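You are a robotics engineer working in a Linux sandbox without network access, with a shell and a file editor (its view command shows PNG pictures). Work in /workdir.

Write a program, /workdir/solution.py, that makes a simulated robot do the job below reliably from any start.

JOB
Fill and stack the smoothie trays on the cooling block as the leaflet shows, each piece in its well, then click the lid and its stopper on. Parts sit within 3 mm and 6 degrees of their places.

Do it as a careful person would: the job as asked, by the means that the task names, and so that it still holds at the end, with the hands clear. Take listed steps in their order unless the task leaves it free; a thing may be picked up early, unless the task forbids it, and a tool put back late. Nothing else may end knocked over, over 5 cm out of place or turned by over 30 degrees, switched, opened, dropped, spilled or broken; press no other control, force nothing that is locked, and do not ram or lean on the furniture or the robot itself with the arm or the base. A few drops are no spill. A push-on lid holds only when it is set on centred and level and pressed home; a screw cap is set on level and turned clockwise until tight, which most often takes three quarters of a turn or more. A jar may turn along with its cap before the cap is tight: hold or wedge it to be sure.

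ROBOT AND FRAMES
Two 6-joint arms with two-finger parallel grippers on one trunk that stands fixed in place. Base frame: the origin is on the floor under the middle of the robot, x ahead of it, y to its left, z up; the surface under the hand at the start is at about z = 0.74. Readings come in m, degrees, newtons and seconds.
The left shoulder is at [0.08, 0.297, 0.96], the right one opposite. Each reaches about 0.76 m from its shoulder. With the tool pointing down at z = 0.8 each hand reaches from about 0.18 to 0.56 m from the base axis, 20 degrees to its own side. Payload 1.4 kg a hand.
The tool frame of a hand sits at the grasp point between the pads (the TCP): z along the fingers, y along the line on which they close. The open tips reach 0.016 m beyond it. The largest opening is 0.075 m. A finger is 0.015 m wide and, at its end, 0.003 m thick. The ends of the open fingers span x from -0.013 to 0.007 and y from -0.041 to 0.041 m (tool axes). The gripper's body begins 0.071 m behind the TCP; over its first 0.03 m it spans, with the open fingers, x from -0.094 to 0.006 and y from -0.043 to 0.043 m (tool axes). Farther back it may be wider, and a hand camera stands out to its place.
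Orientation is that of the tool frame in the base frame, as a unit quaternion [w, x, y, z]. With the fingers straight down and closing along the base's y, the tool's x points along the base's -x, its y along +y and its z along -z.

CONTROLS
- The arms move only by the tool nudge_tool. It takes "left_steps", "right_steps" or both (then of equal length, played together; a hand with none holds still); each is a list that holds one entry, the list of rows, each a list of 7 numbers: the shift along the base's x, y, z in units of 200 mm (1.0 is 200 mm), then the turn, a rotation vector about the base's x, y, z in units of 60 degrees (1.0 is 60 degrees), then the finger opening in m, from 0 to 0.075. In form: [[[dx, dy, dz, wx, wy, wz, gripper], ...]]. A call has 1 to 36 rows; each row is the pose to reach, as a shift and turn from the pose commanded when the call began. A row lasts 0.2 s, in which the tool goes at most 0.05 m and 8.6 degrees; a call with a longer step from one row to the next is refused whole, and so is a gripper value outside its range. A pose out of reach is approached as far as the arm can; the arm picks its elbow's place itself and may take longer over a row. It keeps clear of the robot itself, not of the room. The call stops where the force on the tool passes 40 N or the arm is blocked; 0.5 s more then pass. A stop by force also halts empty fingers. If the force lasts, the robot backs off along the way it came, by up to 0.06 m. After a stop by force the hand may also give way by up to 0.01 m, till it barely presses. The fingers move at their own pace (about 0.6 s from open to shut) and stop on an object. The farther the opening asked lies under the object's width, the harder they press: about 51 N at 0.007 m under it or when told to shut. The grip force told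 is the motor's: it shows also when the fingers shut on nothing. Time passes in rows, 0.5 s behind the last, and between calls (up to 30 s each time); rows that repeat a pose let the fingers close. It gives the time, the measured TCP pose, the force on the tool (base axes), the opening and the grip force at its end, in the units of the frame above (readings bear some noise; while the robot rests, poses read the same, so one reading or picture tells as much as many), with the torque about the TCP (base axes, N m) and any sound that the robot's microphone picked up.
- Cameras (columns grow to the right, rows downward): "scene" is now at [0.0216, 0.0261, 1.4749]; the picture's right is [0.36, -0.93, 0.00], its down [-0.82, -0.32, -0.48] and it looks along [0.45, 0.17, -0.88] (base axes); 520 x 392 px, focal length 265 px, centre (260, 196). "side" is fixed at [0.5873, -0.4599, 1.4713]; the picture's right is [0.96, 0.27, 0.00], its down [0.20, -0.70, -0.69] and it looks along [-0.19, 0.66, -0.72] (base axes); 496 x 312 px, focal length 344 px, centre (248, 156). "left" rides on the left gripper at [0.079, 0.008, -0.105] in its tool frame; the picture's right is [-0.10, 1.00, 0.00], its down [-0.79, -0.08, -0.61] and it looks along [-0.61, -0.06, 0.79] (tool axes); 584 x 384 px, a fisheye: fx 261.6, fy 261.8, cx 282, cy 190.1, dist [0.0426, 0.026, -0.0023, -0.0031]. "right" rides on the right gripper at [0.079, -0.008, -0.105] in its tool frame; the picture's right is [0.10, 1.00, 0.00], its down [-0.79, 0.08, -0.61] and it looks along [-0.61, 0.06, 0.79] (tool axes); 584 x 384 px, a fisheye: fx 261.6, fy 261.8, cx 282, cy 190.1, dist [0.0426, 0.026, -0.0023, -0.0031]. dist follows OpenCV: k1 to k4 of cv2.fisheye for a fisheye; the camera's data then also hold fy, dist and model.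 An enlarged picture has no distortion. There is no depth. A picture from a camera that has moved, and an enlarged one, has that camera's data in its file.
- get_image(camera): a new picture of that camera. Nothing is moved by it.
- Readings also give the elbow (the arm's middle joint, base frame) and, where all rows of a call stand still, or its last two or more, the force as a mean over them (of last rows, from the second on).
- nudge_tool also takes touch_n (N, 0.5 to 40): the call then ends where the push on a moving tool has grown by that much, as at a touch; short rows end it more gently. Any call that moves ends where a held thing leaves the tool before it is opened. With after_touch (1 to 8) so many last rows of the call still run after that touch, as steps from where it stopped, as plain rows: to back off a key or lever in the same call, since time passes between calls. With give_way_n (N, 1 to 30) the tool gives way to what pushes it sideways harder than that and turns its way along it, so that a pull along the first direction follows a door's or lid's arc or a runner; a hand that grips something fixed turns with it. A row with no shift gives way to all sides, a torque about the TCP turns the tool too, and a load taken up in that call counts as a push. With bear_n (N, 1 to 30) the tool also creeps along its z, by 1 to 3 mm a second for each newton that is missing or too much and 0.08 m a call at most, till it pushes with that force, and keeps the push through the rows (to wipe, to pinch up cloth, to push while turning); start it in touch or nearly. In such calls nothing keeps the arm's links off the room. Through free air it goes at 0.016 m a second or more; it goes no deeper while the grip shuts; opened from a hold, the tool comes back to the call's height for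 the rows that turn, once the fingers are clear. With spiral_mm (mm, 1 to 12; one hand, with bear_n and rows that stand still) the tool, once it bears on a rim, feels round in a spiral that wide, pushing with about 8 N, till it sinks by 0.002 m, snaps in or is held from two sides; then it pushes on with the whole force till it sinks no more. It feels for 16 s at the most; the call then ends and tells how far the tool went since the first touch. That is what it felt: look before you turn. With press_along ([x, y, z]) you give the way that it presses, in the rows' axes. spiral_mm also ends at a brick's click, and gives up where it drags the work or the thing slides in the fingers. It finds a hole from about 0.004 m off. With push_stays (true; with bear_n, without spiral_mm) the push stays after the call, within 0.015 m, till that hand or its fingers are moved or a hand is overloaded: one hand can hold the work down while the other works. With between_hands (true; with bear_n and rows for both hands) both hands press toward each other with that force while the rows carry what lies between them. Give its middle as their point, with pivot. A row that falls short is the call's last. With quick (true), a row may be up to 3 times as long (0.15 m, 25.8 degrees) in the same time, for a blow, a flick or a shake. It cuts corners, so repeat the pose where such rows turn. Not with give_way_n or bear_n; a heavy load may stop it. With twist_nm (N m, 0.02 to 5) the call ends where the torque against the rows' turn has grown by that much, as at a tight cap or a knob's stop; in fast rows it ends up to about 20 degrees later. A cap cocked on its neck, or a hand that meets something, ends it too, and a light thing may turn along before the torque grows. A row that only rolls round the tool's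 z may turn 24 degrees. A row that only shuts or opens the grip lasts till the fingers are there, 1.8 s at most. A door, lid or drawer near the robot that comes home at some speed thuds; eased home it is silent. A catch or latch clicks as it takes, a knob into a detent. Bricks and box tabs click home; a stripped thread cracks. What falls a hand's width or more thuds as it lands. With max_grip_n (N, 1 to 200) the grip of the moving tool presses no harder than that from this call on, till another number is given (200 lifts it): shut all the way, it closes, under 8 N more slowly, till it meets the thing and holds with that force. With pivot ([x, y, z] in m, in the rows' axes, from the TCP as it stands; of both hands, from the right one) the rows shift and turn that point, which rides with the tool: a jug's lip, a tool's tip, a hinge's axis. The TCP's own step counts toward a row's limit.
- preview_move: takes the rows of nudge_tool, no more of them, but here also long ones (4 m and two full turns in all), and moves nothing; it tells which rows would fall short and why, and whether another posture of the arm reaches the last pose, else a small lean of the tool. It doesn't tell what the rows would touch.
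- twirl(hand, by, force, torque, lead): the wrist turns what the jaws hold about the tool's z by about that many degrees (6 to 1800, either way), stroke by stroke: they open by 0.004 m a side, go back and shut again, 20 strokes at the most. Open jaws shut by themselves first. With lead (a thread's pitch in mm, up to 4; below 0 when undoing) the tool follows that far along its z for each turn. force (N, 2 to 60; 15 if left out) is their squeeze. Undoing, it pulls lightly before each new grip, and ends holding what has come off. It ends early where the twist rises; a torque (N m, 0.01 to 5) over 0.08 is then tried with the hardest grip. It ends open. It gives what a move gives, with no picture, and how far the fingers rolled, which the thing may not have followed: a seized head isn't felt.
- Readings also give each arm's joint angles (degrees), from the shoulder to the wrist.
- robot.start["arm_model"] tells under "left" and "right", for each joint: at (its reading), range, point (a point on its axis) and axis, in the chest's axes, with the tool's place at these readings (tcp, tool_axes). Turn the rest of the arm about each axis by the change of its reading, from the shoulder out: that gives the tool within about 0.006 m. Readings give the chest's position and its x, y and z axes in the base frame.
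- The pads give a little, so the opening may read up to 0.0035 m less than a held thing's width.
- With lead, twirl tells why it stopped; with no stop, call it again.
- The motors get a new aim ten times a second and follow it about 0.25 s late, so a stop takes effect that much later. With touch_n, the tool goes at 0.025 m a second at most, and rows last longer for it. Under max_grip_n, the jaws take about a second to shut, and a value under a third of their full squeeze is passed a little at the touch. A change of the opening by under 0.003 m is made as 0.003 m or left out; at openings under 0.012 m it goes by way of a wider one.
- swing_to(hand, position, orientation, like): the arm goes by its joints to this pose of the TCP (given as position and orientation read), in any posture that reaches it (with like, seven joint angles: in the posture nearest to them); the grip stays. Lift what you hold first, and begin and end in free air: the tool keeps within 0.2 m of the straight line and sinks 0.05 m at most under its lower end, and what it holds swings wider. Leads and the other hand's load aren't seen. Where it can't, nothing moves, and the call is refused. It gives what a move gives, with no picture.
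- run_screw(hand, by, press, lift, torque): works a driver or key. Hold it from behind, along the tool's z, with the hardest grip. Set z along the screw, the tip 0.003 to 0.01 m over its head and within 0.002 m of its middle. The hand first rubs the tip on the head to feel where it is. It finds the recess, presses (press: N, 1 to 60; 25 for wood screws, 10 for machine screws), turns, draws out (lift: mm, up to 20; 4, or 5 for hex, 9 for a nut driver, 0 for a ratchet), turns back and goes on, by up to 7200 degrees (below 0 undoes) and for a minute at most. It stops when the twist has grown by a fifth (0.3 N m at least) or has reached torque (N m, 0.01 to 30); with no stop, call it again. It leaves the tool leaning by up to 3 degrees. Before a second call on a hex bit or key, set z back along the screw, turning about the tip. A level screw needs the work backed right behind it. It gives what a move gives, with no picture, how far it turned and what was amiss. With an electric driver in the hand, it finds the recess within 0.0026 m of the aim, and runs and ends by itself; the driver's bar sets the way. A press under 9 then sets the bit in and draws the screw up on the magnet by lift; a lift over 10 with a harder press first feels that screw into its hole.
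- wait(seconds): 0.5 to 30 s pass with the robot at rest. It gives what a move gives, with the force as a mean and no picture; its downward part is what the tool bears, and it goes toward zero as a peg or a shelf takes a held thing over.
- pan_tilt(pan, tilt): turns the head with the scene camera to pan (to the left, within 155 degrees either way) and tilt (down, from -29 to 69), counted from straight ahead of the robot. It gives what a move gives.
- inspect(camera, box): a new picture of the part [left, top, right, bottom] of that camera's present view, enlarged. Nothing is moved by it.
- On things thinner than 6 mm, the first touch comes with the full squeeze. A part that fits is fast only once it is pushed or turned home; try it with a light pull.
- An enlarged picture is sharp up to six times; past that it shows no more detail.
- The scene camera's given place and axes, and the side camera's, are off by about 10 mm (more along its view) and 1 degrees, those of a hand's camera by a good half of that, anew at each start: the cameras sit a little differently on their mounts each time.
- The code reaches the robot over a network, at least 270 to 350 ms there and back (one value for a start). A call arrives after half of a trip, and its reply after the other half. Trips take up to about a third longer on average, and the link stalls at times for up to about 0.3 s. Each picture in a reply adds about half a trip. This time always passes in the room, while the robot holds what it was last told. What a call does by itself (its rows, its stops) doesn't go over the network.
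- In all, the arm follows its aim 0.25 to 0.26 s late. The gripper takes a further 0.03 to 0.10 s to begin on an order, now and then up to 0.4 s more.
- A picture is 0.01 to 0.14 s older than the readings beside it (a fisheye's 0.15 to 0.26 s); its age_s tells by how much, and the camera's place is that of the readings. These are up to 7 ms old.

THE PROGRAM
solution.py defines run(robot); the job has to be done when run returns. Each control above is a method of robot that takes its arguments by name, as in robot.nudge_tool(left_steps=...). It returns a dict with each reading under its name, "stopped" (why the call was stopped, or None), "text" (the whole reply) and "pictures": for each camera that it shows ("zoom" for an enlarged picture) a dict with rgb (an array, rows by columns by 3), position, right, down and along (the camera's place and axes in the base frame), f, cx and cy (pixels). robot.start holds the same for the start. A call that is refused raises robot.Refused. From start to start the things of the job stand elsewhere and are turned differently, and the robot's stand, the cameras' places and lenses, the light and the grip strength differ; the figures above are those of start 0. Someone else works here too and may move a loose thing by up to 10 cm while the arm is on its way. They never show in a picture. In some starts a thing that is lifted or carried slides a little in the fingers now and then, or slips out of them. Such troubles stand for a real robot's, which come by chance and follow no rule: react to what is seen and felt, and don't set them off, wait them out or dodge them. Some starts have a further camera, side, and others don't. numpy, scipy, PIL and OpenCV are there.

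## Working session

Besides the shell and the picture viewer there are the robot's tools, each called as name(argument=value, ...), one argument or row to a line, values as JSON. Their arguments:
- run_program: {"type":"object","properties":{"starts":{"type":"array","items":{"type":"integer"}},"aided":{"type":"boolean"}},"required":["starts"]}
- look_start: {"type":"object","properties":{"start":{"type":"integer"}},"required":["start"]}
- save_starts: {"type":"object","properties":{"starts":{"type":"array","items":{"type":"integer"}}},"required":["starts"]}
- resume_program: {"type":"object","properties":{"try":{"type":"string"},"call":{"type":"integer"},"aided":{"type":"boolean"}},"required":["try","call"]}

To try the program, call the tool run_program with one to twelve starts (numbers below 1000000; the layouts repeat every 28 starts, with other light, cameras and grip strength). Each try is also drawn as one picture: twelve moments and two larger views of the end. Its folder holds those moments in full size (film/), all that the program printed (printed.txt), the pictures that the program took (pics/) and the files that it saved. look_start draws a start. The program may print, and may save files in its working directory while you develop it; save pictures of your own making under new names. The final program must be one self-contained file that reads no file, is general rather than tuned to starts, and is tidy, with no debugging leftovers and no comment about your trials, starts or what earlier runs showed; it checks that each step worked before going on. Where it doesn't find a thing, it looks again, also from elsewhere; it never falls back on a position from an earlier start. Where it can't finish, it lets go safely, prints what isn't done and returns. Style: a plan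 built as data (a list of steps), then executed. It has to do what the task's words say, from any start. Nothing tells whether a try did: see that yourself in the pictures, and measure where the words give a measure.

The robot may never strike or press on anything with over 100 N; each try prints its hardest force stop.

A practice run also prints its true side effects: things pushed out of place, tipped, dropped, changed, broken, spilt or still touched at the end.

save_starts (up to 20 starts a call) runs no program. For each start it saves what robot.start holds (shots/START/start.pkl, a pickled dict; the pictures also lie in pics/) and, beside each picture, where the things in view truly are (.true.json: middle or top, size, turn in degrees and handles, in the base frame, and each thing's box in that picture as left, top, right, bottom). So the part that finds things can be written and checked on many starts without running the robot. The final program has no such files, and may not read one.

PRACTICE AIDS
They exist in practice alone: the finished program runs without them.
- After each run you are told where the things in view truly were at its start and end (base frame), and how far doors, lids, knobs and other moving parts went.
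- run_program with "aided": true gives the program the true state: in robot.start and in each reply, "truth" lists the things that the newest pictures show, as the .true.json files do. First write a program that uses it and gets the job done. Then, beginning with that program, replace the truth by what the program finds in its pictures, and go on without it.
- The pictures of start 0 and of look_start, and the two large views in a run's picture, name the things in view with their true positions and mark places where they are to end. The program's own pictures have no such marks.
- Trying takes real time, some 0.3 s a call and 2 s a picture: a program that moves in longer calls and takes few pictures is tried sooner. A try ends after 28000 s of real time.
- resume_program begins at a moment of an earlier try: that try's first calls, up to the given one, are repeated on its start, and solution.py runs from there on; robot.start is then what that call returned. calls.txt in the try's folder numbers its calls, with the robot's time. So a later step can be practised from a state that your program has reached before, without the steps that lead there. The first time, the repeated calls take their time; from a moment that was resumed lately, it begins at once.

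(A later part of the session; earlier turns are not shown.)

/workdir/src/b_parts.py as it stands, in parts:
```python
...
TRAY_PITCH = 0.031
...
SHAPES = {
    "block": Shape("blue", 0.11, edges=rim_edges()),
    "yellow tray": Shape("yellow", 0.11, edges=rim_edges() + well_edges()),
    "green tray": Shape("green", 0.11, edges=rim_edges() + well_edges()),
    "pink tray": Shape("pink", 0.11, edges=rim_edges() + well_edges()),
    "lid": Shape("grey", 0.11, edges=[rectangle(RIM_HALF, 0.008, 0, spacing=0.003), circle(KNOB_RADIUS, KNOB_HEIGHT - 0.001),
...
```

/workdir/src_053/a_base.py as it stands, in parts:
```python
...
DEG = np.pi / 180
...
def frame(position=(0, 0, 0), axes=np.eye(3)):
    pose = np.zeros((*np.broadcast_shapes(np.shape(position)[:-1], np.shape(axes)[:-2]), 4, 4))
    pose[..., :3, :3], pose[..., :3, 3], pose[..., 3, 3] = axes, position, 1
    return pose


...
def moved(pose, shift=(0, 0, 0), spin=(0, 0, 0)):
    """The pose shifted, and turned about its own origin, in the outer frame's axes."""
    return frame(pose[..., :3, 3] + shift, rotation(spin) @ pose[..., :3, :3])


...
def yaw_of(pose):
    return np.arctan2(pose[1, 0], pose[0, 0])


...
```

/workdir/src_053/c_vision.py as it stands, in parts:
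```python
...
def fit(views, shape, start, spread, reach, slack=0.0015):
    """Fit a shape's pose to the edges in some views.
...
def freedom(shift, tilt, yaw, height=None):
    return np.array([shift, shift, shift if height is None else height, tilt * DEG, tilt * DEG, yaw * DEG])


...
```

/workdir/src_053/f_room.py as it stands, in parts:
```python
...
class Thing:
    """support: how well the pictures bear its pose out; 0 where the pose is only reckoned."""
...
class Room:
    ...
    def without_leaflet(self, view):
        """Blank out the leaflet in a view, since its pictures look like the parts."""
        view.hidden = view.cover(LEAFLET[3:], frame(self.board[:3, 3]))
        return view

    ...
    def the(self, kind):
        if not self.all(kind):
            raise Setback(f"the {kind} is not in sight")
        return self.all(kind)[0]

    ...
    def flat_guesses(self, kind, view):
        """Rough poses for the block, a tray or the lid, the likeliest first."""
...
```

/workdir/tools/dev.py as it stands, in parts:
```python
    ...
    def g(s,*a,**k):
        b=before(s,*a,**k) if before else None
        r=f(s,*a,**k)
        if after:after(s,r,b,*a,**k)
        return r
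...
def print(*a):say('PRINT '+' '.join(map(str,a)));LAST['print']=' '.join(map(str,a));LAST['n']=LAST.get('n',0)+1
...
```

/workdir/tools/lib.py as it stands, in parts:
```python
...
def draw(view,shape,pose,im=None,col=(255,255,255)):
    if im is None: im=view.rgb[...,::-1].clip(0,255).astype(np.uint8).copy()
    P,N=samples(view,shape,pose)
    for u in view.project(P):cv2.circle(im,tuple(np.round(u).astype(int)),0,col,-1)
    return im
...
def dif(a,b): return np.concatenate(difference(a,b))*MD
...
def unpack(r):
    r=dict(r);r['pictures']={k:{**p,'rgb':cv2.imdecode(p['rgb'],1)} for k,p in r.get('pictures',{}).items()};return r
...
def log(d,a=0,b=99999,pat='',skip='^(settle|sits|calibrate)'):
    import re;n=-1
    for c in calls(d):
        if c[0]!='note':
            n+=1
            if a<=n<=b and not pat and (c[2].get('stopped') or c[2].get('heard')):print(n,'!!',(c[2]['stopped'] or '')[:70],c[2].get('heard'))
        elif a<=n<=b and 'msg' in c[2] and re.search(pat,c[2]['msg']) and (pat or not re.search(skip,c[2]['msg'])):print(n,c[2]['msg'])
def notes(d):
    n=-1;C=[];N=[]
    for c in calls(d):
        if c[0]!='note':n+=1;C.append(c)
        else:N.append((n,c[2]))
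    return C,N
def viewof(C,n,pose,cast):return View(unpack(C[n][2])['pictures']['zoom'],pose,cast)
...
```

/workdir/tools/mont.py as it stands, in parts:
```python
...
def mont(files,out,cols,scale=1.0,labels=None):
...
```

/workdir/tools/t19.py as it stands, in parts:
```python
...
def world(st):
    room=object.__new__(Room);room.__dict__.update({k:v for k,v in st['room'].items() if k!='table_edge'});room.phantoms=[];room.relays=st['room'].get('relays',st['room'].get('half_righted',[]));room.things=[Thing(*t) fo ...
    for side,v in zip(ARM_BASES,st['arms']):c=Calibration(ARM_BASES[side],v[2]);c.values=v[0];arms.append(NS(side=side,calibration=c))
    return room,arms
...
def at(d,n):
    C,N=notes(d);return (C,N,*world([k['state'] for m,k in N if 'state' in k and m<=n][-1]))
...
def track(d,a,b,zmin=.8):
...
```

```bash
cd /workdir; tools/r <<'E'
from t19 import *
log('055_start469',135,262)
track('055_start469',135,262)
E
```

```text
136 sight green sup 0.73 d [0.8 0.1 -0.6 0.3 -0.0 0.1]
136 approach left green tray at [480.3 386.9 785.6] yaw 1 tilt 0.4 cost 0.8 w 0.003 lean 8 on 0.3
140 shut gap 2.7 force 58.2
142 check_hold green sup 0.66 d [-1.2 -0.1 -0.4 -0.2 -0.0 0.1]
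144 carried to [451.9 189.3 832.2] yaw -88 tilt 0.2 lean 7
145 check_hold green sup 0.55 d [0.1 0.0 -0.5 0.5 -0.1 -0.0]
146 watch_hold green sup 0.38 d [-0.4 0.1 -0.5 0.1 0.1 -0.0]
146 nest yellow sup 0.64 d [0.1 -0.1 0.0 0.0 -0.0 -0.0]
150 lowered h 10.0 miss 3.0 off [-2.2 0.2 7.4 0.4 1.1 -0.1]
151 check_hold green sup 0.58 d [-0.3 0.4 -0.4 -0.3 -0.0 0.1]
152 watch_hold green sup 0.34 d [-0.8 0.3 -0.9 0.3 0.1 -0.0]
156 lowered h 1.0 miss 1.1 off [-0.8 -0.7 1.2 -0.3 -0.2 -0.0]
157 lowered h 1.0 miss 1.1 off [-0.3 0.2 -1.3 0.5 0.6 -0.1]
158 push [-1.7 1.5 0.0] moved [-1.7 1.0 0.4 0.2 0.3 0.0]
159 push [-1.0 1.0 -6.0] moved [0.2 0.6 -2.1 0.7 1.2 0.0]
160 push [0.0 0.0 0.0] moved [1.8 -0.7 0.9 -0.1 -0.2 -0.0]
163 lowered h 1.0 miss 0.4 off [-0.3 -0.2 1.1 -0.1 -0.3 -0.1]
168 nested False green tray d [2.2 0.9 -3.4 0.1 -0.2 180.0]
173 survey b/y ban6 apr3 dat4 nut6 sto1 yel1 gre1 pin1 lid1 hol1
173 === green tray on the yellow tray
173 choose left green tray at [454.1 190.2 828.8] yaw -88 tilt 0.2 cost 1.6 w 0.003 lean 8 on 0.7
176 sight green sup 0.68 d [-0.4 0.3 3.1 -0.3 -0.3 -0.1]
176 approach left green tray at [453.8 190.5 832.0] yaw -88 tilt 0.4 cost 1.7 w 0.003 lean 8 on 0.7
181 shut gap 2.7 force 58.2
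183 check_hold green sup 0.69 d [0.3 -0.4 0.4 0.0 0.2 0.1]
185 carried to [450.0 188.1 831.2] yaw -87 tilt 0.5 lean 8
186 check_hold green sup 0.71 d [0.0 -0.0 0.0 -0.0 0.0 0.0]
187 watch_hold green sup 0.69 d [-1.0 0.5 1.3 0.1 0.3 0.1]
187 nest yellow sup 0.56 d [2.2 2.3 0.0 0.0 0.0 -0.1]
191 lowered h 10.0 miss 1.7 off [2.0 1.2 8.9 0.3 0.6 0.2]
192 check_hold green sup 0.70 d [-0.8 -0.5 1.3 0.1 -0.2 0.0]
193 watch_hold green sup 0.71 d [-1.1 0.9 0.1 0.2 0.3 0.0]
197 lowered h 1.0 miss 1.9 off [-0.6 1.4 0.5 0.3 0.6 0.2]
198 lowered h 1.0 miss 1.0 off [1.6 0.3 0.4 0.1 0.9 -0.0]
199 push [-1.7 1.5 -0.0] moved [-1.3 1.8 0.2 0.5 0.3 0.1]
200 push [-1.0 1.0 -6.0] moved [0.6 1.6 -1.0 0.6 0.8 0.1]
201 push [0.0 0.0 0.0] moved [1.0 -0.7 0.1 -0.0 -0.1 -0.1]
205 lowered h 1.0 miss 0.2 off [0.0 0.2 1.1 0.1 -0.3 -0.1]
211 nested False green tray d [6.5 5.0 -6.8 -1.9 1.5 179.3]
216 survey b/y ban6 apr3 dat4 nut6 sto1 yel1 gre1 pin1 lid1 hol1
216 === green tray on the yellow tray
216 choose left green tray at [456.5 193.1 824.4] yaw -88 tilt 1.0 cost 2.4 w 0.003 lean 1 on 1.8
219 sight green sup 0.67 d [-4.4 -3.4 7.8 0.7 0.3 0.5]
222 sight green sup 0.67 d [0.1 -0.1 -0.2 0.1 0.3 -0.1]
222 approach left green tray at [452.2 189.6 832.0] yaw -88 tilt 0.2 cost 1.0 w 0.003 lean 0 on 0.6
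226 shut gap 2.7 force 56.1
228 check_hold green sup 0.55 d [0.0 -0.1 0.3 0.2 -0.2 0.1]
230 carried to [450.0 187.9 831.1] yaw -88 tilt 0.7 lean 1
231 check_hold green sup 0.56 d [-0.0 -0.0 0.1 -0.1 -0.0 0.0]
232 watch_hold green sup 0.36 d [-0.2 -0.7 0.5 0.2 0.3 -0.0]
232 nest yellow sup 0.56 d [2.5 2.6 0.0 -0.0 0.0 -0.1]
236 lowered h 10.0 miss 1.4 off [0.1 0.2 8.6 0.9 1.2 0.0]
237 check_hold green sup 0.58 d [0.6 0.2 0.4 -0.1 -0.1 0.0]
238 watch_hold green sup 0.40 d [-0.3 0.7 -0.9 0.1 0.1 0.0]
241 lowered h 1.0 miss 0.8 off [0.0 -0.6 0.6 0.1 0.5 0.1]
242 lowered h 1.0 miss 1.6 off [-0.7 -1.1 0.7 -0.0 0.3 -0.3]
243 push [1.5 1.7 0.0] moved [3.2 6.0 3.8 1.1 -0.7 0.2]
244 push [1.0 1.0 -6.0] moved [6.5 0.2 -9.8 1.0 -3.1 -0.2]
245 push [0.0 0.0 0.0] moved [-0.0 -0.7 0.4 0.0 0.0 -0.1]
248 lowered h 1.0 miss 0.4 off [0.4 -0.2 1.0 0.1 0.2 0.0]
253 nested False green tray d [7.7 2.4 3.6 -4.7 0.2 179.5]
258 survey b/y ban6 apr3 dat4 nut8 sto1 yel1 gre1 pin1 lid1 hol1
258 === green tray on the yellow tray
258 choose left green tray at [457.7 190.3 834.7] yaw -88 tilt 2.3 cost 1.7 w 0.003 lean 2 on 0.6
261 sight green sup 0.77 d [1.1 0.3 -0.3 -0.1 -0.4 0.1]
261 approach left green tray at [458.8 190.6 834.4] yaw -88 tilt 2.7 cost 1.8 w 0.003 lean 3 on 0.6
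143 gree7(454,184,847,-88,2)
147 gree7(453,185,828,-87,1)
148 gree7(457,182,827,-88,2)
149 gree7(458,180,827,-88,2)
153 gree7(457,180,821,-88,3)
154 gree7(458,179,821,-88,3)
155 gree7(458,180,821,-88,3)
156 gree7(460,179,821,-88,4)
157 gree7(457,183,819,-88,3)
158 gree7(457,184,819,-88,3)
159 gree7(457,185,816,-88,1)
160 gree7(457,185,817,-88,1)
161 gree7(457,184,817,-88,1)
162 gree7(458,184,817,-88,1)
163 gree7(458,183,818,-88,1)
164 gree7(458,183,814,-88,0)
181 gree7(458,184,814,-88,0)
182 gree7(457,184,832,-88,2)
184 gree7(454,184,848,-88,1)
188 gree7(453,183,826,-88,1)
189 gree7(459,181,826,-88,2)
190 gree7(459,181,827,-88,3)
191 gree7(461,180,827,-88,3)
194 gree7(459,180,819,-88,3)
197 gree7(459,180,820,-88,3)
198 gree7(457,182,820,-88,3)
199 gree7(457,183,819,-88,3)
200 gree7(457,185,817,-88,2)
202 gree7(458,183,817,-88,2)
203 gree7(457,184,817,-88,2)
204 gree7(458,184,817,-88,2)
205 gree7(459,184,818,-88,2)
206 gree7(458,183,814,-88,0)
227 gree7(456,184,830,-88,2)
229 gree7(452,184,846,-88,1)
230 gree7(451,184,845,-88,1)
233 gree7(455,180,833,-88,4)
234 gree7(452,179,826,-88,4)
235 gree7(453,180,826,-88,3)
236 gree7(453,179,827,-88,3)
239 gree7(452,177,820,-88,4)
240 gree7(452,177,820,-88,3)
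241 gree7(453,177,820,-88,3)
242 gree7(456,181,820,-88,3)
243 gree7(459,186,821,-88,2)
244 gree7(466,184,817,-89,3)
246 gree7(465,184,817,-88,2)
247 gree7(464,184,818,-88,1)
248 gree7(465,184,817,-89,2)
249 gree7(465,184,817,-89,3)
```

```bash
cd /workdir; cat src/c_vision.py; tools/r <<'E'
from t19 import *
d='055_start469';C,N,room,arms=at(d,173)
st=[k['state'] for m,k in N if 'state' in k and m==173][0]
print([(n,C[n][0],C[n][1].get('box')) for n in range(164,174)])
ims=[]
v=viewof(C,168,room.eye,st['cast']);g=room.the('green tray');y=room.the('yellow tray')
seat=y.pose@frame(TRAY_PITCH*Z)
for p in (g.pose,moved(seat,(.002,.002,0))):
    f=fit([v],SHAPES['green tray'],p,freedom(0.01, 3, 3, 0.015), 0.008);print(f.support,dif(f.pose,seat));ims.append(draw(v,SHAPES['green tray'],f.pose))
ims.append(v.rgb[...,::-1].clip(0,255).astype(np.uint8))
mont(ims,'v/a.png',3,1.2)
E
```

```text
# ---------------------------------------------------------------- seeing

Fit = namedtuple("Fit", "pose support covariance")


def chroma(rgb):
    logs = np.log(rgb + 8)
    return logs[..., :2] - logs[..., 1:]


def colour_distance(tone, colour):
    start, end, width = COLOURS[colour]
    streak = np.subtract(end, start)
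    offset = tone - start
    share = np.clip(offset @ streak / (streak @ streak), 0, 1)
    return norm(offset - share[..., None] * streak, axis=-1) / width


def closeness(distance, tolerance=1.3):
    return 1 / (1 + (distance / tolerance) ** 4)


class View:
    """An enlarged (distortion-free) picture, its camera's pose and the table's colour in that camera."""

    def __init__(self, picture, pose, cast):
        self.rgb = cv2.GaussianBlur(picture["rgb"].astype(np.float32), (0, 0), 0.7)
        self.focal = picture["f"]
        self.centre = np.array([picture["cx"], picture["cy"]]) - 0.5
        self.pose = pose
        self.cast = cast
        self.hidden = np.zeros(self.rgb.shape[:2], bool)

    def project(self, points):
        local = transform(inv(self.pose), points)
        return local[..., :2] / np.maximum(local[..., 2:], 0.005) * self.focal + self.centre

    def rays(self, pixels):
        flat = (np.asarray(pixels, float) - self.centre) / self.focal
        return np.concatenate([flat, np.ones_like(flat[..., :1])], -1) @ self.pose[:3, :3].T

    def on_plane(self, pixels, z):
        rays = self.rays(pixels)
        return self.pose[:3, 3] + rays * (z - self.pose[2, 3]) / rays[..., 2:]

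    def scale(self, point):
        """Pixels per metre at a point."""
        return self.focal / max(transform(inv(self.pose), point)[2], 0.03)

    def shows(self, pixels):
        height, width = self.hidden.shape
        columns, rows = np.round(pixels).astype(int).T
        inside = (columns > 2) & (rows > 2) & (columns < width - 3) & (rows < height - 3)
        return inside & ~self.hidden[rows.clip(0, height - 1), columns.clip(0, width - 1)]

    def sample(self, pixels):
        return cv2.remap(self.rgb, pixels.astype(np.float32), None, cv2.INTER_LINEAR, borderMode=cv2.BORDER_REPLICATE)

    def likeness(self, rgb, colour):
        return closeness(colour_distance(chroma(rgb) - self.cast, colour))

    def unlikeness(self, rgb, colour):
        """The distance from a colour, counting less in deep shadow."""
        if colour == "dark":
            return np.zeros(rgb.shape[:-1])
        return colour_distance(chroma(rgb) - self.cast, colour) / np.hypot(1, 45 / (rgb.mean(-1) + 8))

    def mask(self, colour, blur=0.8):
        return (self.likeness(cv2.GaussianBlur(self.rgb, (0, 0), blur), colour) > 0.5) & ~self.hidden

    def cover(self, solids, pose=np.eye(4)):
        """The pixels that convex solids at this pose take up."""
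        covered = np.zeros(self.hidden.shape, np.uint8)
        for solid in solids:
            pixels = np.round(self.project(transform(pose, solid)).clip(-3e4, 3e4)).astype(np.int32)
            cv2.fillConvexPoly(covered, cv2.convexHull(pixels), 1)
        return covered > 0


def outline_samples(view, solids, pose, spacing):
    """Points along the joint outline of convex solids, with their outward normals in the picture."""
    hulls = []
    for solid in solids:
        corners = transform(pose, solid)
        pixels = view.project(corners)
        order = cv2.convexHull(pixels.astype(np.float32), returnPoints=False)[:, 0]
        sides = np.roll(pixels[order], -1, 0) - pixels[order]
        hulls.append((corners[order], pixels[order], unit(sides[:, ::-1] * [1, -1]), norm(sides, axis=1)))
    points, normals = [], []
    for hull in hulls:
        corners, _, outward, lengths = hull
        ends = np.cumsum(lengths)
        marks = np.arange(0, ends[-1], max(spacing * view.scale(pose[:3, 3]), 1.5))
        side = np.searchsorted(ends, marks, "right")
        share = ((ends[side] - marks) / lengths[side])[:, None]
        spots = corners[side] * share + np.roll(corners, -1, 0)[side] * (1 - share)
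        free = np.ones(len(spots), bool)
        for other in hulls:
            if other is not hull:
                free &= ((view.project(spots)[:, None] - other[1]) * other[2]).sum(-1).max(1) > 1
        points.append(spots[free])
        normals.append(outward[side][free])
    return np.vstack(points), np.vstack(normals)


def edge_samples(view, edges, pose):
    """Points along level edges that no wall hides, with their outward normals in the picture."""
    local, outward = (np.vstack(part) for part in zip(*edges))
    eye = inv(pose)[:3] @ view.pose[:, 3]
    at_rim = local + (eye - local) * (local[:, 2:] / (local[:, 2:] - eye[2]))
    seen = (local[:, 2] >= 0) | (np.abs(at_rim[:, :2]) < RIM_HALF - 2 * WALL).all(1)
    local, outward = local[seen], outward[seen]
    pixels = view.project(transform(pose, local))
    along = unit(view.project(transform(pose, local + 1e-4 * np.cross(outward, Z))) - pixels)
    return transform(pose, local), along[:, ::-1] * [1, -1]


def samples(view, shape, pose):
    if not shape.solids:
        return edge_samples(view, shape.edges, pose)
    found = [outline_samples(view, shape.solids, pose, 0.0012)]
    facing = unit(view.pose[:3, 3] - pose[:3, 3]) @ pose[:3, 2]
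    if shape.edges and abs(facing) > 0.35:
        found.append(edge_samples(view, shape.edges, pose @ turn(X, np.pi * (facing < 0))))
    return [np.vstack(part) for part in zip(*found)]


def edge_candidates(view, shape, pixels, normals, reach, flank, keep=5):
    """For each sample the likeliest offsets of the shape's edge along its normal, and their weights."""
    steps = np.linspace(-reach, reach, int(np.clip(4 * reach, 17, 101)))
    spots = pixels[:, None] + normals[:, None] * steps[:, None]
    along = normals[:, None, ::-1] * [1, -1]

    def colour_at(step):
        return sum(view.sample(spots + step * normals[:, None] + side * flank * along) for side in (-0.8, 0, 0.8)) / 3

    before, behind = colour_at(-0.8), colour_at(0.8)
    slope = norm(before - behind, axis=-1)
    rise, fall = slope - np.roll(slope, 1, 1), slope - np.roll(slope, -1, 1)
    peaks = (rise >= 0) & (fall > 0)
    peaks[:, [0, -1]] = False
    inner, outer = colour_at(-flank)[peaks], colour_at(flank)[peaks]
    inner_off, outer_off = view.unlikeness(inner, shape.colour), view.unlikeness(outer, shape.colour)
    contrast = 1 - 0.92 * closeness(outer_off)
    if shape.edges:
        contrast = np.maximum(contrast, (before - behind).sum(-1)[peaks] > 0)
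    elif shape.colour == "dark":
        beyond = np.minimum(outer, colour_at(3 * flank)[peaks])
        contrast = np.tanh(((beyond - inner).mean(-1).clip(0) / (0.25 * view.rgb[::8, ::8].mean())) ** 2)
    weights = np.zeros(slope.shape)
    weights[peaks] = (np.tanh((slope[peaks] / (0.05 * inner.mean(-1) + 2)) ** 2)
                      * closeness(inner_off, np.hypot(1.3, 0.4 * outer_off)) * contrast)
    offsets = steps + peaks * (steps[1] - steps[0]) * 0.5 * (rise - fall) / (np.abs(rise + fall) + 1e-6)
    best = np.argsort(-weights, axis=1)[:, :keep]
    return np.take_along_axis(offsets, best, 1), np.take_along_axis(weights, best, 1)


def edge_terms(view, shape, pose, reach):
    """What one view offers to a fit: how each edge sample moves with the pose, and its candidates."""
    points, normals = samples(view, shape, pose)
    pixels = view.project(points)
    shown = view.shows(pixels)
    if shown.sum() < 8:
        return None
    points, normals, pixels = points[shown], normals[shown], pixels[shown]
    scale = view.scale(pose[:3, 3])
    by_shift = np.stack([((view.project(points + 1e-5 * axis) - pixels) * normals).sum(1) for axis in (X, Y, Z)], 1) * 1e5
    jacobian = np.hstack([by_shift, np.cross(points - pose[:3, 3], by_shift)])
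    noise = max(0.5, scale * shape.roughness)
    reach = max(reach * scale, 4 * noise)
    flank = 3.5 if shape.solids else np.clip(0.0008 * scale, 1.5, 3.5)
    offsets, weights = edge_candidates(view, shape, pixels, normals, reach, flank)
    return jacobian, normals, offsets, weights, reach, noise


def best_change(terms, stiffness, gone, guesses):
    """From several guesses, climb to the change of pose that brings most samples onto a candidate edge."""
    changes = guesses
    for width in np.geomspace(0.35, 0.08, 8):
        system, pull, support = np.diag(stiffness)[None], -stiffness * gone, 0
        for jacobian, offsets, weights, reach, noise in terms:
            sigma = max(width * reach, noise)
            near = weights * np.exp(-0.5 * np.minimum(((offsets - (changes @ jacobian.T)[..., None]) / sigma) ** 2, 60))
            total = near.sum(-1) + 1e-9
            trust = total / (total + 0.3) / (2 * sigma) ** 2
            system = system + jacobian.T @ (jacobian * trust[..., None])
            pull = pull + (trust * (near * offsets).sum(-1) / total) @ jacobian
            support = support + near.max(-1).mean(-1) / len(terms)
        changes = np.linalg.solve(system, pull[..., None])[..., 0]
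    best = np.argmax(support - 0.005 * (gone + changes) ** 2 @ stiffness)
    return changes[best], float(support[best]), system[best]


def fit(views, shape, start, spread, reach, slack=0.0015):
    """Fit a shape's pose to the edges in some views.

    spread: how far the pose may lie from start (three shifts, three spins); reach: how far edges are sought;
    slack: how far the views after the first may be displaced. support is the share of edges that were found.
    """
    pose, count = start, 4 + 2 * len(views)
    spread = np.r_[spread, [slack] * (count - 6)]
    lever = np.r_[1, 1, 1, [shape.radius] * 3, [1] * (count - 6)]
    step, support, system = np.zeros(count), 0.0, None
    scatter = np.random.default_rng(0).normal(size=(24, count)) * (np.arange(24) > 0)[:, None]
    for reach in [reach * 0.4 ** k for k in range(6) if k < 2 or reach * 0.4 ** k > 0.0007] + [0]:
        terms = []
        for index, view in enumerate(views):
            centre, shift = view.centre, np.zeros((2, count))
            if index:
                shift[:, 4 + 2 * index:6 + 2 * index] = view.scale(pose[:3, 3]) * np.eye(2)
            view.centre = centre + shift @ step
            term = edge_terms(view, shape, pose, reach)
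            view.centre = centre
            if term:
                terms.append((np.pad(term[0], ((0, 0), (0, count - 6))) + term[1] @ shift, *term[2:]))
        if not terms:
            return Fit(pose, 0.0, np.diag(spread[:6] ** 2))
        guesses = scatter[:24 if reach > 0.0025 else 1] * np.minimum(spread, 0.4 * reach / lever)
        gone = np.r_[np.concatenate(difference(pose, start)), step[6:]]
        change, support, system = best_change(terms, spread ** -2, gone, guesses)
        pose, step = moved(pose, change[:3], change[3:6]), step + change
    return Fit(pose, support, inv(system)[:6, :6])


def support_of(found):
    return found.support


def freedom(shift, tilt, yaw, height=None):
    return np.array([shift, shift, shift if height is None else height, tilt * DEG, tilt * DEG, yaw * DEG])


def blobs(mask, opening=3):
    """The pixels of each patch of a mask, largest first."""
    disc = cv2.getStructuringElement(cv2.MORPH_ELLIPSE, (opening, opening))
    labels, _ = ndimage.label(cv2.morphologyEx(mask.astype(np.uint8), cv2.MORPH_OPEN, disc))
    found = [np.argwhere(labels[window] == index + 1)[:, ::-1] + [window[1].start, window[0].start]
             for index, window in enumerate(ndimage.find_objects(labels))]
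    return sorted(found, key=len, reverse=True)


def match_box(view, pixels, top_z, depth):
    """The level pose of a tray-sized box that best covers these pixels, and their overlap."""
    patch = np.zeros(view.hidden.shape, bool)
    patch[pixels[:, 1], pixels[:, 0]] = True
    patch = ndimage.binary_fill_holes(patch)

    def overlap(guess):
        covered = view.cover([box((*-RIM_HALF, -depth), (*RIM_HALF, 0))], level((*guess[:2], top_z), guess[2]))
        return (covered & patch).sum() / (covered | patch).sum()

    middle = view.on_plane(pixels.mean(0), top_z - depth / 2)
    best = max((np.r_[middle[:2], yaw] for yaw in np.arange(0, 180, 10) * DEG), key=overlap)
    for step in (0.008, 0.008, 0.004, 0.004, 0.002, 0.002):
        for axis in (X, Y, 10 * Z):
            best = max((best, best + step * axis, best - step * axis), key=overlap)
    return level((*best[:2], top_z), best[2]), overlap(best)


def from_above(view, centre, half, z, cell):
    """The picture laid onto a level square of the world (rows along y, columns along x), and its points."""
    steps = np.arange(-half, half + cell / 2, cell)
    points = np.stack([*np.meshgrid(centre[0] + steps, centre[1] + steps), np.full((len(steps),) * 2, z)], -1)
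    return view.sample(view.project(points)), points


def lid_guesses(view, centre, half, z, cell=0.0025, count=4):
    """Level poses at which a bright, colourless rectangle of the lid's size stands out."""
    rgb, points = from_above(view, centre, half, z, cell)
    pale = np.log(rgb.min(-1) + 8) + 0.2 * view.likeness(rgb, "grey")
    pale[~view.shows(view.project(points).reshape(-1, 2)).reshape(pale.shape)] = np.median(pale)
    long, short = np.round(RIM_HALF / cell).astype(int)
    found = []
    for degrees in range(0, 180, 3):
        warp = cv2.getRotationMatrix2D(((len(pale) - 1) / 2,) * 2, degrees, 1)
        turned = cv2.warpAffine(pale, warp, pale.shape, borderMode=cv2.BORDER_REPLICATE)
        score = 1
        for axis, offset, window in ((1, long, (1, 2 * short)), (0, short, (2 * long, 1))):
            drop = np.roll(turned, 1, axis) - np.roll(turned, -1, axis)
            for sign in (1, -1):
                side = cv2.blur(np.tanh(sign * drop / 0.15), window).clip(0, 1)
                score = score * (0.1 + np.roll(side, -sign * offset, axis))
        _, best, _, spot = cv2.minMaxLoc(score)
        column, row = np.round(cv2.invertAffineTransform(warp) @ [*spot, 1]).astype(int).clip(0, len(pale) - 1)
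        found.append((best, level(points[row, column], degrees * DEG)))
    return [pose for _, pose in sorted(found, key=lambda entry: -entry[0])[:count]]


def commonest_tone(tones, tone):
    """The densest spot among the tones around the given one."""
    for width in np.geomspace(0.08, 0.02, 16):
        tone = np.average(tones, 0, np.exp(-0.5 * (norm(tones - tone, axis=1) / width) ** 2) + 1e-12)
    return tone


def cast_like(view, overview):
    """The table's colour in one camera, from the places that a camera of known cast sees too."""
    height, width = view.hidden.shape
    pixels = np.mgrid[4:width:8, 4:height:8].reshape(2, -1).T
    pixels = pixels[view.shows(pixels)]
    others = overview.project(view.on_plane(pixels, BOARD_Z))
    here, there = view.sample(pixels[None])[0], overview.sample(others[None])[0]
    plain = overview.shows(others) & (overview.likeness(there, "grey") > 0.5) & (here.max(1) < 250)
    return overview.cast + commonest_tone(chroma(here[plain]) - chroma(there[plain]), np.zeros(2))


def camera_pose(picture):
    axes = np.c_[picture["right"], picture["down"], picture["along"]]
    return frame(picture["position"], rotation(rotvec(axes)))

[(164, 'nudge_tool', None), (165, 'nudge_tool', None), (166, 'nudge_tool', None), (167, 'inspect', [83, 80, 414, 330]), (168, 'inspect', [211, 153, 297, 219]), (169, 'inspect', [246, 192, 374, 289]), (170, 'inspect', [266, 156, 372, 236]), (171, 'inspect', [100, 172, 187, 238]), (172, 'inspect', [353, 164, 440, 230]), (173, 'inspect', [210, 158, 296, 224])]
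0.7741465780905121 [  2.18   1.65   0.76  -0.36   0.43 179.86]
0.773524238009479 [ 2.17  1.64  0.78  0.21  0.61 -0.14]
```

View /workdir/v/a.png

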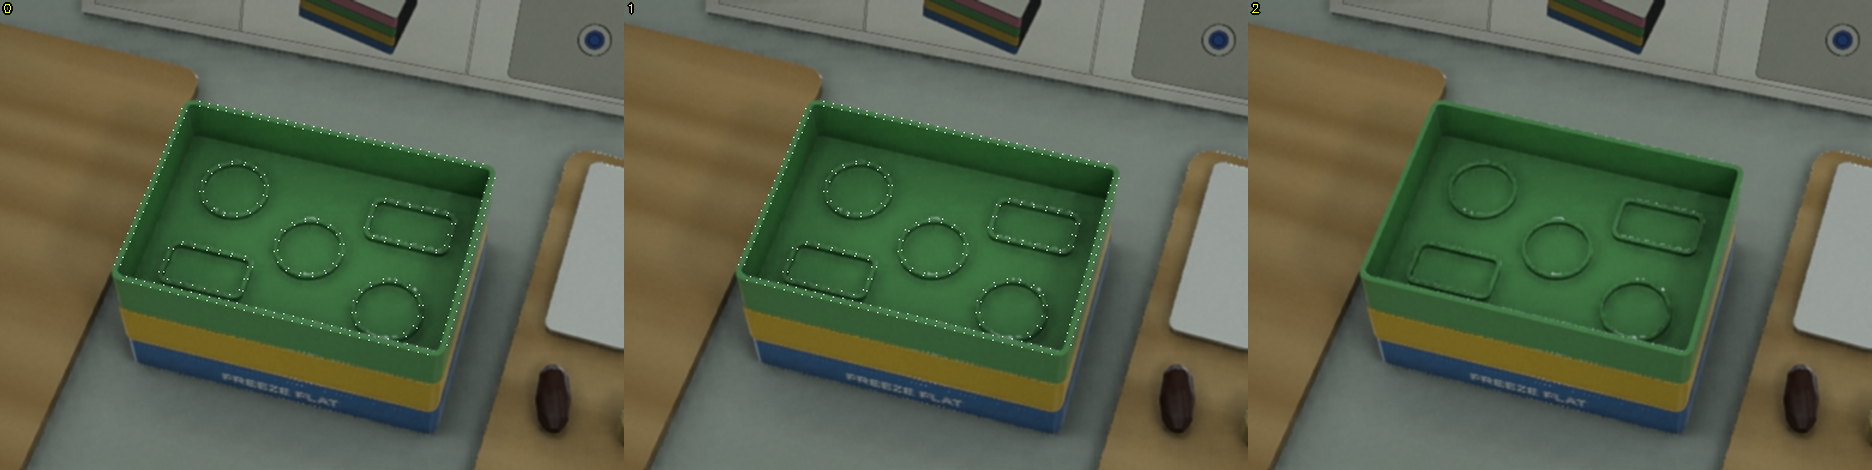

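```bash
cd /workdir; tools/r <<'E'
from t19 import *
d='055_start469';C,N,room,arms=at(d,136)
st=[k['state'] for m,k in N if 'state' in k and m==144][0];room,arms=world(st)
y=room.the('yellow tray');seat=y.pose@frame(TRAY_PITCH*Z);sh=SHAPES['green tray']
room.things.append(Thing('green tray',seat))
for no,nc in ((167,168),(210,211)):
  ov=room.without_leaflet(viewof(C,no,room.eye,st['cast']));v=room.without_leaflet(viewof(C,nc,room.eye,st['cast']));print(C[no][1],C[nc][1],v.hidden.mean())
  for g in room.flat_guesses('green tray',ov):
    f=fit([v],sh,g,freedom(0.01, 3, 3, 0.015), 0.008);f2=fit([v],sh,f.pose,freedom(0.01, 3, 3, 0.015), 0.008);print(dif(g,seat),round(f.support,2),dif(f.pose,seat),round(f2.support,2),dif(f2.pose,seat))
E
```

```text
{'camera': 'scene', 'box': [83, 80, 414, 330]} {'camera': 'scene', 'box': [211, 153, 297, 219]} 0.00458693092621664
[ 27.9    5.48 -44.75  -1.34  -4.2   -0.63] 0.61 [ 2.25  0.89 -3.35  0.17 -0.38 -0.02] 0.77 [ 0.27  0.44 -0.21 -0.01 -0.02 -0.09]
[ 5.88  1.54 -9.22 -0.31 -1.02  0.02] 0.77 [ 0.28  0.45 -0.23 -0.01 -0.03 -0.09] 0.77 [ 0.27  0.45 -0.22 -0.01 -0.02 -0.09]
[ 5.68  1.48 -8.9  -0.38 -0.98 -0.02] 0.77 [ 0.29  0.45 -0.24 -0.01 -0.03 -0.09] 0.77 [ 0.26  0.44 -0.2  -0.02 -0.02 -0.1 ]
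{'camera': 'scene', 'box': [208, 153, 295, 218]} {'camera': 'scene', 'box': [112, 155, 199, 220]} 0.0
[-0.05  0.5  -0.27  0.   -0.03 -0.23] 0.0 [-0.05  0.5  -0.27  0.   -0.03 -0.23] 0.0 [-0.05  0.5  -0.27  0.   -0.03 -0.23]
[-0.05  0.5  -0.26  0.01 -0.02 -0.23] 0.0 [-0.05  0.5  -0.26  0.01 -0.02 -0.23] 0.0 [-0.05  0.5  -0.26  0.01 -0.02 -0.23]
[ 14.8    3.2  -23.55  -0.25  -3.13  -0.5 ] 0.0 [ 14.8    3.2  -23.55  -0.25  -3.13  -0.5 ] 0.0 [ 14.8    3.2  -23.55  -0.25  -3.13  -0.5 ]
```

```bash
cd /workdir; tools/r <<'E'
from t19 import *
log('055_start469',262,835,'^(nest|choose|PRINT)')
print()
log('055_start467',178,490,'^(nest|choose|PRINT)')
print()
log('055_start466',73,425,'^(nest|choose|PRINT)')
E
```

```text
271 nest yellow sup 0.59 d [0.2 2.7 -0.0 0.0 0.0 -0.1]
294 nested False green tray d [17.4 -4.9 4.4 0.4 -0.2 -179.8]
299 choose left green tray at [468.9 182.7 837.2] yaw -87 tilt 0.2 cost 7.2 w 0.003 lean 7 on 5.8
305 PRINT green tray on the yellow tray: no green tray is within reach
308 nested False green tray d [17.2 -7.1 3.2 1.2 -0.7 -179.8]
313 choose left green tray at [468.9 182.7 837.2] yaw -87 tilt 0.2 cost 7.2 w 0.003 lean 7 on 5.8
331 nest yellow sup 0.40 d [0.1 -0.1 0.0 0.0 0.0 0.0]
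352 nested False green tray d [0.8 0.3 -4.1 -1.8 1.0 179.8]
358 choose left green tray at [452.2 189.9 830.4] yaw -88 tilt 0.2 cost 2.4 w 0.003 lean 0 on 1.8
374 nest yellow sup 0.34 d [-0.0 0.2 -0.0 -0.0 -0.0 0.1]
396 nested False green tray d [3.7 3.3 -2.6 3.7 -0.6 -179.6]
401 choose left green tray at [451.4 189.5 831.9] yaw -87 tilt 0.2 cost 1.2 w 0.003 lean 0 on 0.6
415 nest yellow sup 0.61 d [-0.2 2.7 0.0 0.0 -0.0 0.1]
438 nested False green tray d [3.3 3.9 -3.0 3.8 -0.7 -180.0]
443 choose left green tray at [451.0 190.5 831.9] yaw -88 tilt 0.2 cost 1.6 w 0.003 lean 8 on 0.8
461 nest yellow sup 0.53 d [0.1 2.5 0.0 0.0 -0.0 -0.0]
484 nested False green tray d [8.0 6.5 -10.2 -5.6 1.6 179.7]
489 choose left green tray at [455.6 194.2 824.1] yaw -88 tilt 1.2 cost 3.5 w 0.003 lean 8 on 2.0
503 nest yellow sup 0.30 d [0.4 0.2 0.0 0.0 -0.0 -0.1]
526 nested False green tray d [4.2 2.7 -3.1 -4.0 0.3 179.9]
532 choose left green tray at [451.3 190.2 831.5] yaw -88 tilt 0.1 cost 1.7 w 0.003 lean 7 on 1.0
546 nest yellow sup 0.52 d [2.6 2.5 0.0 0.0 0.0 0.2]
569 nested False green tray d [3.8 3.3 -2.9 3.8 -0.4 -179.7]
574 choose left green tray at [451.2 190.1 831.9] yaw -88 tilt 0.2 cost 1.8 w 0.003 lean 0 on 0.6
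588 nest yellow sup 0.37 d [2.5 2.8 0.0 -0.0 0.0 -0.0]
611 nested False green tray d [9.8 -9.8 2.1 0.3 2.7 -0.1]
616 choose left green tray at [457.4 177.2 836.9] yaw 92 tilt 0.2 cost 3.8 w 0.003 lean 15 on 2.2
630 nest yellow sup 0.54 d [0.5 0.4 0.0 0.0 0.0 0.4]
652 nested False green tray d [1.9 1.6 -4.1 0.8 1.9 0.6]
657 choose left green tray at [450.9 190.8 831.8] yaw 92 tilt 0.2 cost 1.7 w 0.003 lean 8 on 0.7
673 nest yellow sup 0.38 d [0.4 2.5 0.0 0.0 -0.0 -0.1]
692 nested False green tray d [7.4 3.2 -6.1 4.1 -0.4 -179.7]
697 choose left green tray at [454.2 190.8 829.4] yaw -88 tilt 0.2 cost 3.2 w 0.003 lean 8 on 0.6
715 nest yellow sup 0.57 d [1.8 3.1 0.0 0.0 0.0 -0.1]
739 nested False green tray d [9.7 10.0 0.3 4.2 -0.4 -179.7]
744 choose left green tray at [457.2 196.8 836.6] yaw -87 tilt 0.1 cost 3.6 w 0.003 lean 15 on 2.3
758 nest yellow sup 0.51 d [-2.3 -0.1 -0.0 0.0 -0.0 -0.1]
777 nested False green tray d [6.2 14.8 -9.1 -4.1 -0.9 179.7]
783 choose left green tray at [455.2 204.9 827.0] yaw -88 tilt 1.2 cost 7.5 w 0.003 lean 7 on 6.3
786 PRINT green tray on the yellow tray: the green tray does not look as it did
789 nested False green tray d [7.4 14.7 -6.8 -3.4 -1.1 179.6]
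794 choose left green tray at [454.7 204.6 827.8] yaw -88 tilt 1.2 cost 7.5 w 0.003 lean 1 on 6.1
811 nest yellow sup 0.60 d [2.6 0.2 0.0 0.0 0.0 0.0]
829 nested False green tray d [17.1 -5.7 -5.4 -3.2 1.6 179.5]
834 PRINT left 4

178 PRINT DROP pink tray at [427.0 222.9 898.3] yaw -2 tilt 1.2
180 PRINT pink tray on the green tray: the left arm did not get there: harness
187 nested False pink tray d [-0.1 2.6 2.3 2.5 -0.2 0.9]
192 choose left pink tray at [429.7 222.2 865.5] yaw -2 tilt 2.4 cost 1.2 w 0.003 lean 2 on 0.6
206 nest green sup 0.41 d [0.9 -0.1 0.0 -0.0 0.0 0.0]
228 nested False pink tray d [2.3 0.6 2.4 -0.3 -0.7 1.1]
233 choose left pink tray at [430.6 220.1 865.7] yaw -2 tilt 1.6 cost 1.0 w 0.003 lean 2 on 0.6
246 nest green sup 0.44 d [0.3 1.1 -0.0 -0.0 0.0 -1.0]
268 nested False pink tray d [9.9 3.0 1.6 -1.1 -0.3 0.3]
273 choose left pink tray at [438.0 220.7 865.6] yaw -2 tilt 1.8 cost 1.1 w 0.003 lean 2 on 0.5
286 nest green sup 0.39 d [-0.2 1.4 -0.0 -0.0 0.0 -1.0]
306 nested False pink tray d [-0.5 -0.0 -0.5 -1.6 1.6 -0.9]
311 choose left pink tray at [428.8 218.1 862.6] yaw -3 tilt 0.1 cost 1.1 w 0.003 lean 8 on 0.7
325 nest green sup 0.47 d [2.6 3.0 0.0 -0.0 0.0 0.1]
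342 nested False pink tray d [9.1 4.6 3.0 -0.5 -0.9 0.5]
347 choose left pink tray at [435.3 220.0 865.5] yaw -2 tilt 1.8 cost 1.4 w 0.003 lean 9 on 0.7
360 nest green sup 0.46 d [0.0 1.8 0.0 -0.0 0.0 -0.7]
383 nested False pink tray d [9.6 2.6 1.6 -1.4 -1.3 0.3]
388 choose left pink tray at [438.0 219.9 865.7] yaw -2 tilt 1.8 cost 1.6 w 0.003 lean 9 on 0.8
406 nest green sup 0.40 d [0.2 1.4 -0.0 -0.0 0.0 -1.1]
428 nested False pink tray d [0.4 1.3 -0.5 -2.0 0.5 -0.6]
433 choose left pink tray at [429.3 218.6 862.5] yaw -2 tilt 0.1 cost 1.4 w 0.003 lean 0 on 0.5
448 nest green sup 0.33 d [2.6 3.2 0.0 -0.0 0.0 0.5]
469 nested True pink tray d [1.6 2.5 -0.1 -0.6 0.5 0.1]
474 choose left lid at [588.0 2.9 756.5] yaw 89 tilt 0.1 cost 6.8 w 0.038 lean 30 on 4.2
488 PRINT DROP lid at [430.7 210.4 903.6] yaw 177 tilt 1.0
490 PRINT lid on the pink tray: the left arm did not get there: harness

73 PRINT DROP yellow tray at [628.3 511.9 797.6] yaw 81 tilt 9.6
75 PRINT yellow tray on the block: the left arm did not get there: harness
83 PRINT yellow tray on the block: the yellow tray is not in the hand as it should be
85 PRINT yellow tray on the block: the left arm did not get there: stopped in row 7 (left hand): the held thing left the tool; the commanded pose is now the measured one
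93 nested False yellow tray d [-9.6 57.9 4.7 3.9 1.5 -3.2]
96 choose left yellow tray at [386.9 197.4 805.9] yaw 14 tilt 4.3 cost 0.4 w 0.003 lean 4 on 0.1
111 nest blue sup 0.44 d [-1.9 -1.9 -0.0 0.0 -0.0 0.0]
132 nested False yellow tray d [8.4 2.7 -0.7 -0.6 0.9 0.2]
135 choose left yellow tray at [402.7 141.3 800.6] yaw 19 tilt 0.1 cost 0.8 w 0.003 lean 0 on 0.5
149 nest blue sup 0.44 d [0.0 0.0 0.0 -0.0 0.0 0.1]
169 nested False yellow tray d [4.3 -0.1 3.7 -1.7 2.2 -0.2]
172 choose left yellow tray at [396.4 139.6 803.1] yaw 18 tilt 1.7 cost 1.2 w 0.003 lean 2 on 0.4
185 nest blue sup 0.34 d [-3.1 -1.8 -0.0 0.0 -0.0 0.1]
207 nested False yellow tray d [2.1 -5.2 3.8 -0.7 1.2 0.1]
210 choose left yellow tray at [396.2 139.5 803.1] yaw 19 tilt 1.7 cost 1.5 w 0.003 lean 2 on 0.4
223 nest blue sup 0.34 d [-3.3 -0.3 -0.0 -0.0 -0.0 0.2]
243 nested False yellow tray d [2.3 -5.6 4.5 -0.5 1.2 -0.4]
246 choose left yellow tray at [396.1 139.2 803.6] yaw 18 tilt 1.7 cost 1.6 w 0.003 lean 8 on 0.5
259 nest blue sup 0.35 d [-2.8 -1.6 -0.0 -0.0 -0.0 0.4]
282 nested False yellow tray d [0.2 -6.1 3.7 -0.3 1.2 -0.2]
285 choose left yellow tray at [393.9 138.8 803.1] yaw 18 tilt 1.7 cost 1.9 w 0.003 lean 8 on 0.8
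301 nest blue sup 0.44 d [-0.4 0.2 -0.0 -0.0 -0.0 0.7]
324 nested False yellow tray d [3.5 -6.0 4.6 -0.1 1.6 0.8]
327 choose left yellow tray at [394.7 138.6 803.5] yaw 18 tilt 1.7 cost 2.0 w 0.003 lean 8 on 0.7
343 nest blue sup 0.42 d [-1.5 -0.3 -0.0 -0.0 -0.0 0.1]
364 nested True yellow tray d [10.1 -2.7 1.4 0.3 -0.3 0.4]
367 choose left green tray at [497.2 353.2 785.7] yaw -8 tilt 0.2 cost 0.8 w 0.003 lean 8 on 0.2
382 nest yellow sup 0.53 d [-0.1 0.1 0.0 0.0 -0.0 0.0]
404 nested True green tray d [-0.1 0.1 -0.3 0.1 -0.0 -0.1]
407 choose left pink tray at [368.6 517.8 785.7] yaw 90 tilt 0.2 cost 0.5 w 0.003 lean 0 on 0.2
421 nest green sup 0.52 d [0.0 -0.1 0.0 -0.0 -0.0 0.0]
422 PRINT DROP pink tray at [399.6 141.2 894.5] yaw 18 tilt 1.1
424 PRINT pink tray on the green tray: the left arm did not get there: harness
```

```bash
cd /workdir; tools/r <<'E'
from t19 import *
log('055_start439',236,268,'^(nest|choose|PRINT|appr|carr|surv)')
print()
log('055_start461',195,330,'^(nest|choose|PRINT|appr|carr)')
print()
log('055_start467',484,508,'^(nest|choose|PRINT|appr|carr|surv)')
ims=[]
for d,n in (('055_start439',262),('055_start461',222),('055_start467',503)):
    C,N=notes(d);i=max(i for i in range(n) if C[i][0]=='inspect' and C[i][1]['camera']=='scene' and C[i][1]['box'][2]-C[i][1]['box'][0]>300)
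    ims.append(unpack(C[i][2])['pictures']['zoom']['rgb'][...,::-1])
    st=[k['state'] for m,k in N if 'state' in k and m<=n][-1];print(d,[(t[0],(t[1][:3,3]*1e3).round(0),round(np.arccos(t[1][2,2])/DEG),round(yaw_of(t[1])/DEG),round(t[2],2)) for t in st['things'] if t[0] in('lid','pink tray')])
mont(ims,'v/a.png',3,1)
E
```

```text
237 survey b/y/g/p ban6 apr3 dat4 nut2 sto1 pin1 lid1 hol1
237 choose left lid at [587.3 9.8 756.4] yaw 90 tilt 0.1 cost 6.8 w 0.038 lean 30 on 4.2
240 approach left lid at [588.4 10.9 756.0] yaw 90 tilt 0.3 cost 7.0 w 0.038 lean 30 on 4.2
249 PRINT lid on the pink tray: the left arm did not get there: stopped in row 10 (left hand): the held thing left the tool; the commanded pose is now the measured one
260 survey b/y/g/p ban6 apr3 dat4 nut2 sto1 pin1 lid1 hol1
260 PRINT lid on the pink tray: no lid is within reach
266 survey b/y/g/p ban6 apr3 dat4 nut2 sto1 pin1 lid1 hol1
266 PRINT lid on the pink tray: no lid is within reach

205 PRINT DROP lid at [659.1 -73.3 781.7] yaw 2 tilt 1.9
207 PRINT lid on the pink tray: the right arm did not get there: harness
218 choose right lid at [661.4 -72.8 758.6] yaw 3 tilt 0.1 cost 11.7 w 0.038 lean 38 on None
221 approach right lid at [662.6 -74.2 760.1] yaw 3 tilt 0.4 cost 9.8 w 0.038 lean 38 on None
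233 carried to [662.6 -114.2 760.1] yaw 3 tilt 0.4 lean 38
245 choose right lid at [661.2 -111.3 759.8] yaw 3 tilt 4.0 cost 26.2 w 0.038 lean 41 on None
248 approach right lid at [662.6 -113.5 759.7] yaw 3 tilt 4.3 cost 26.8 w 0.038 lean 41 on None
264 carried to [684.2 -126.0 759.7] yaw 3 tilt 4.3 lean 41
278 choose right lid at [682.5 -122.9 759.0] yaw 4 tilt 5.3 cost 34.4 w 0.038 lean 40 on None
281 approach right lid at [685.6 -124.4 757.8] yaw 4 tilt 5.6 cost 34.1 w 0.038 lean 39 on None
292 carried to [685.6 -124.4 757.8] yaw 4 tilt 5.6 lean 39
306 choose right lid at [682.6 -121.9 758.8] yaw 4 tilt 5.3 cost 37.5 w 0.038 lean 40 on None
309 approach right lid at [684.9 -123.6 757.4] yaw 4 tilt 5.7 cost 36.1 w 0.038 lean 39 on None
323 carried to [690.9 -134.0 757.4] yaw 4 tilt 5.7 lean 39

488 PRINT DROP lid at [430.7 210.4 903.6] yaw 177 tilt 1.0
490 PRINT lid on the pink tray: the left arm did not get there: harness
501 survey b/y/g/p ban6 apr3 dat6 nut2 sto1 pin1 lid1 hol1
501 PRINT lid on the pink tray: no lid is within reach
508 survey b/y/g/p ban6 apr3 dat6 nut2 sto1 pin1 lid1 hol1
508 PRINT lid on the pink tray: no lid is within reach
055_start439 [('lid', array([547.,  79., 782.]), 16, 125, 0.77), ('pink tray', array([427., 227., 863.]), 0, -2, 0.83)]
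055_start461 [('lid', array([661., -73., 759.]), 0, 3, 0.89), ('pink tray', array([517., 203., 863.]), 0, 93, 0.83)]
055_start467 [('lid', array([428., 214., 872.]), 16, 0, 0.68), ('pink tray', array([428., 218., 864.]), 0, -2, 0.83)]
```

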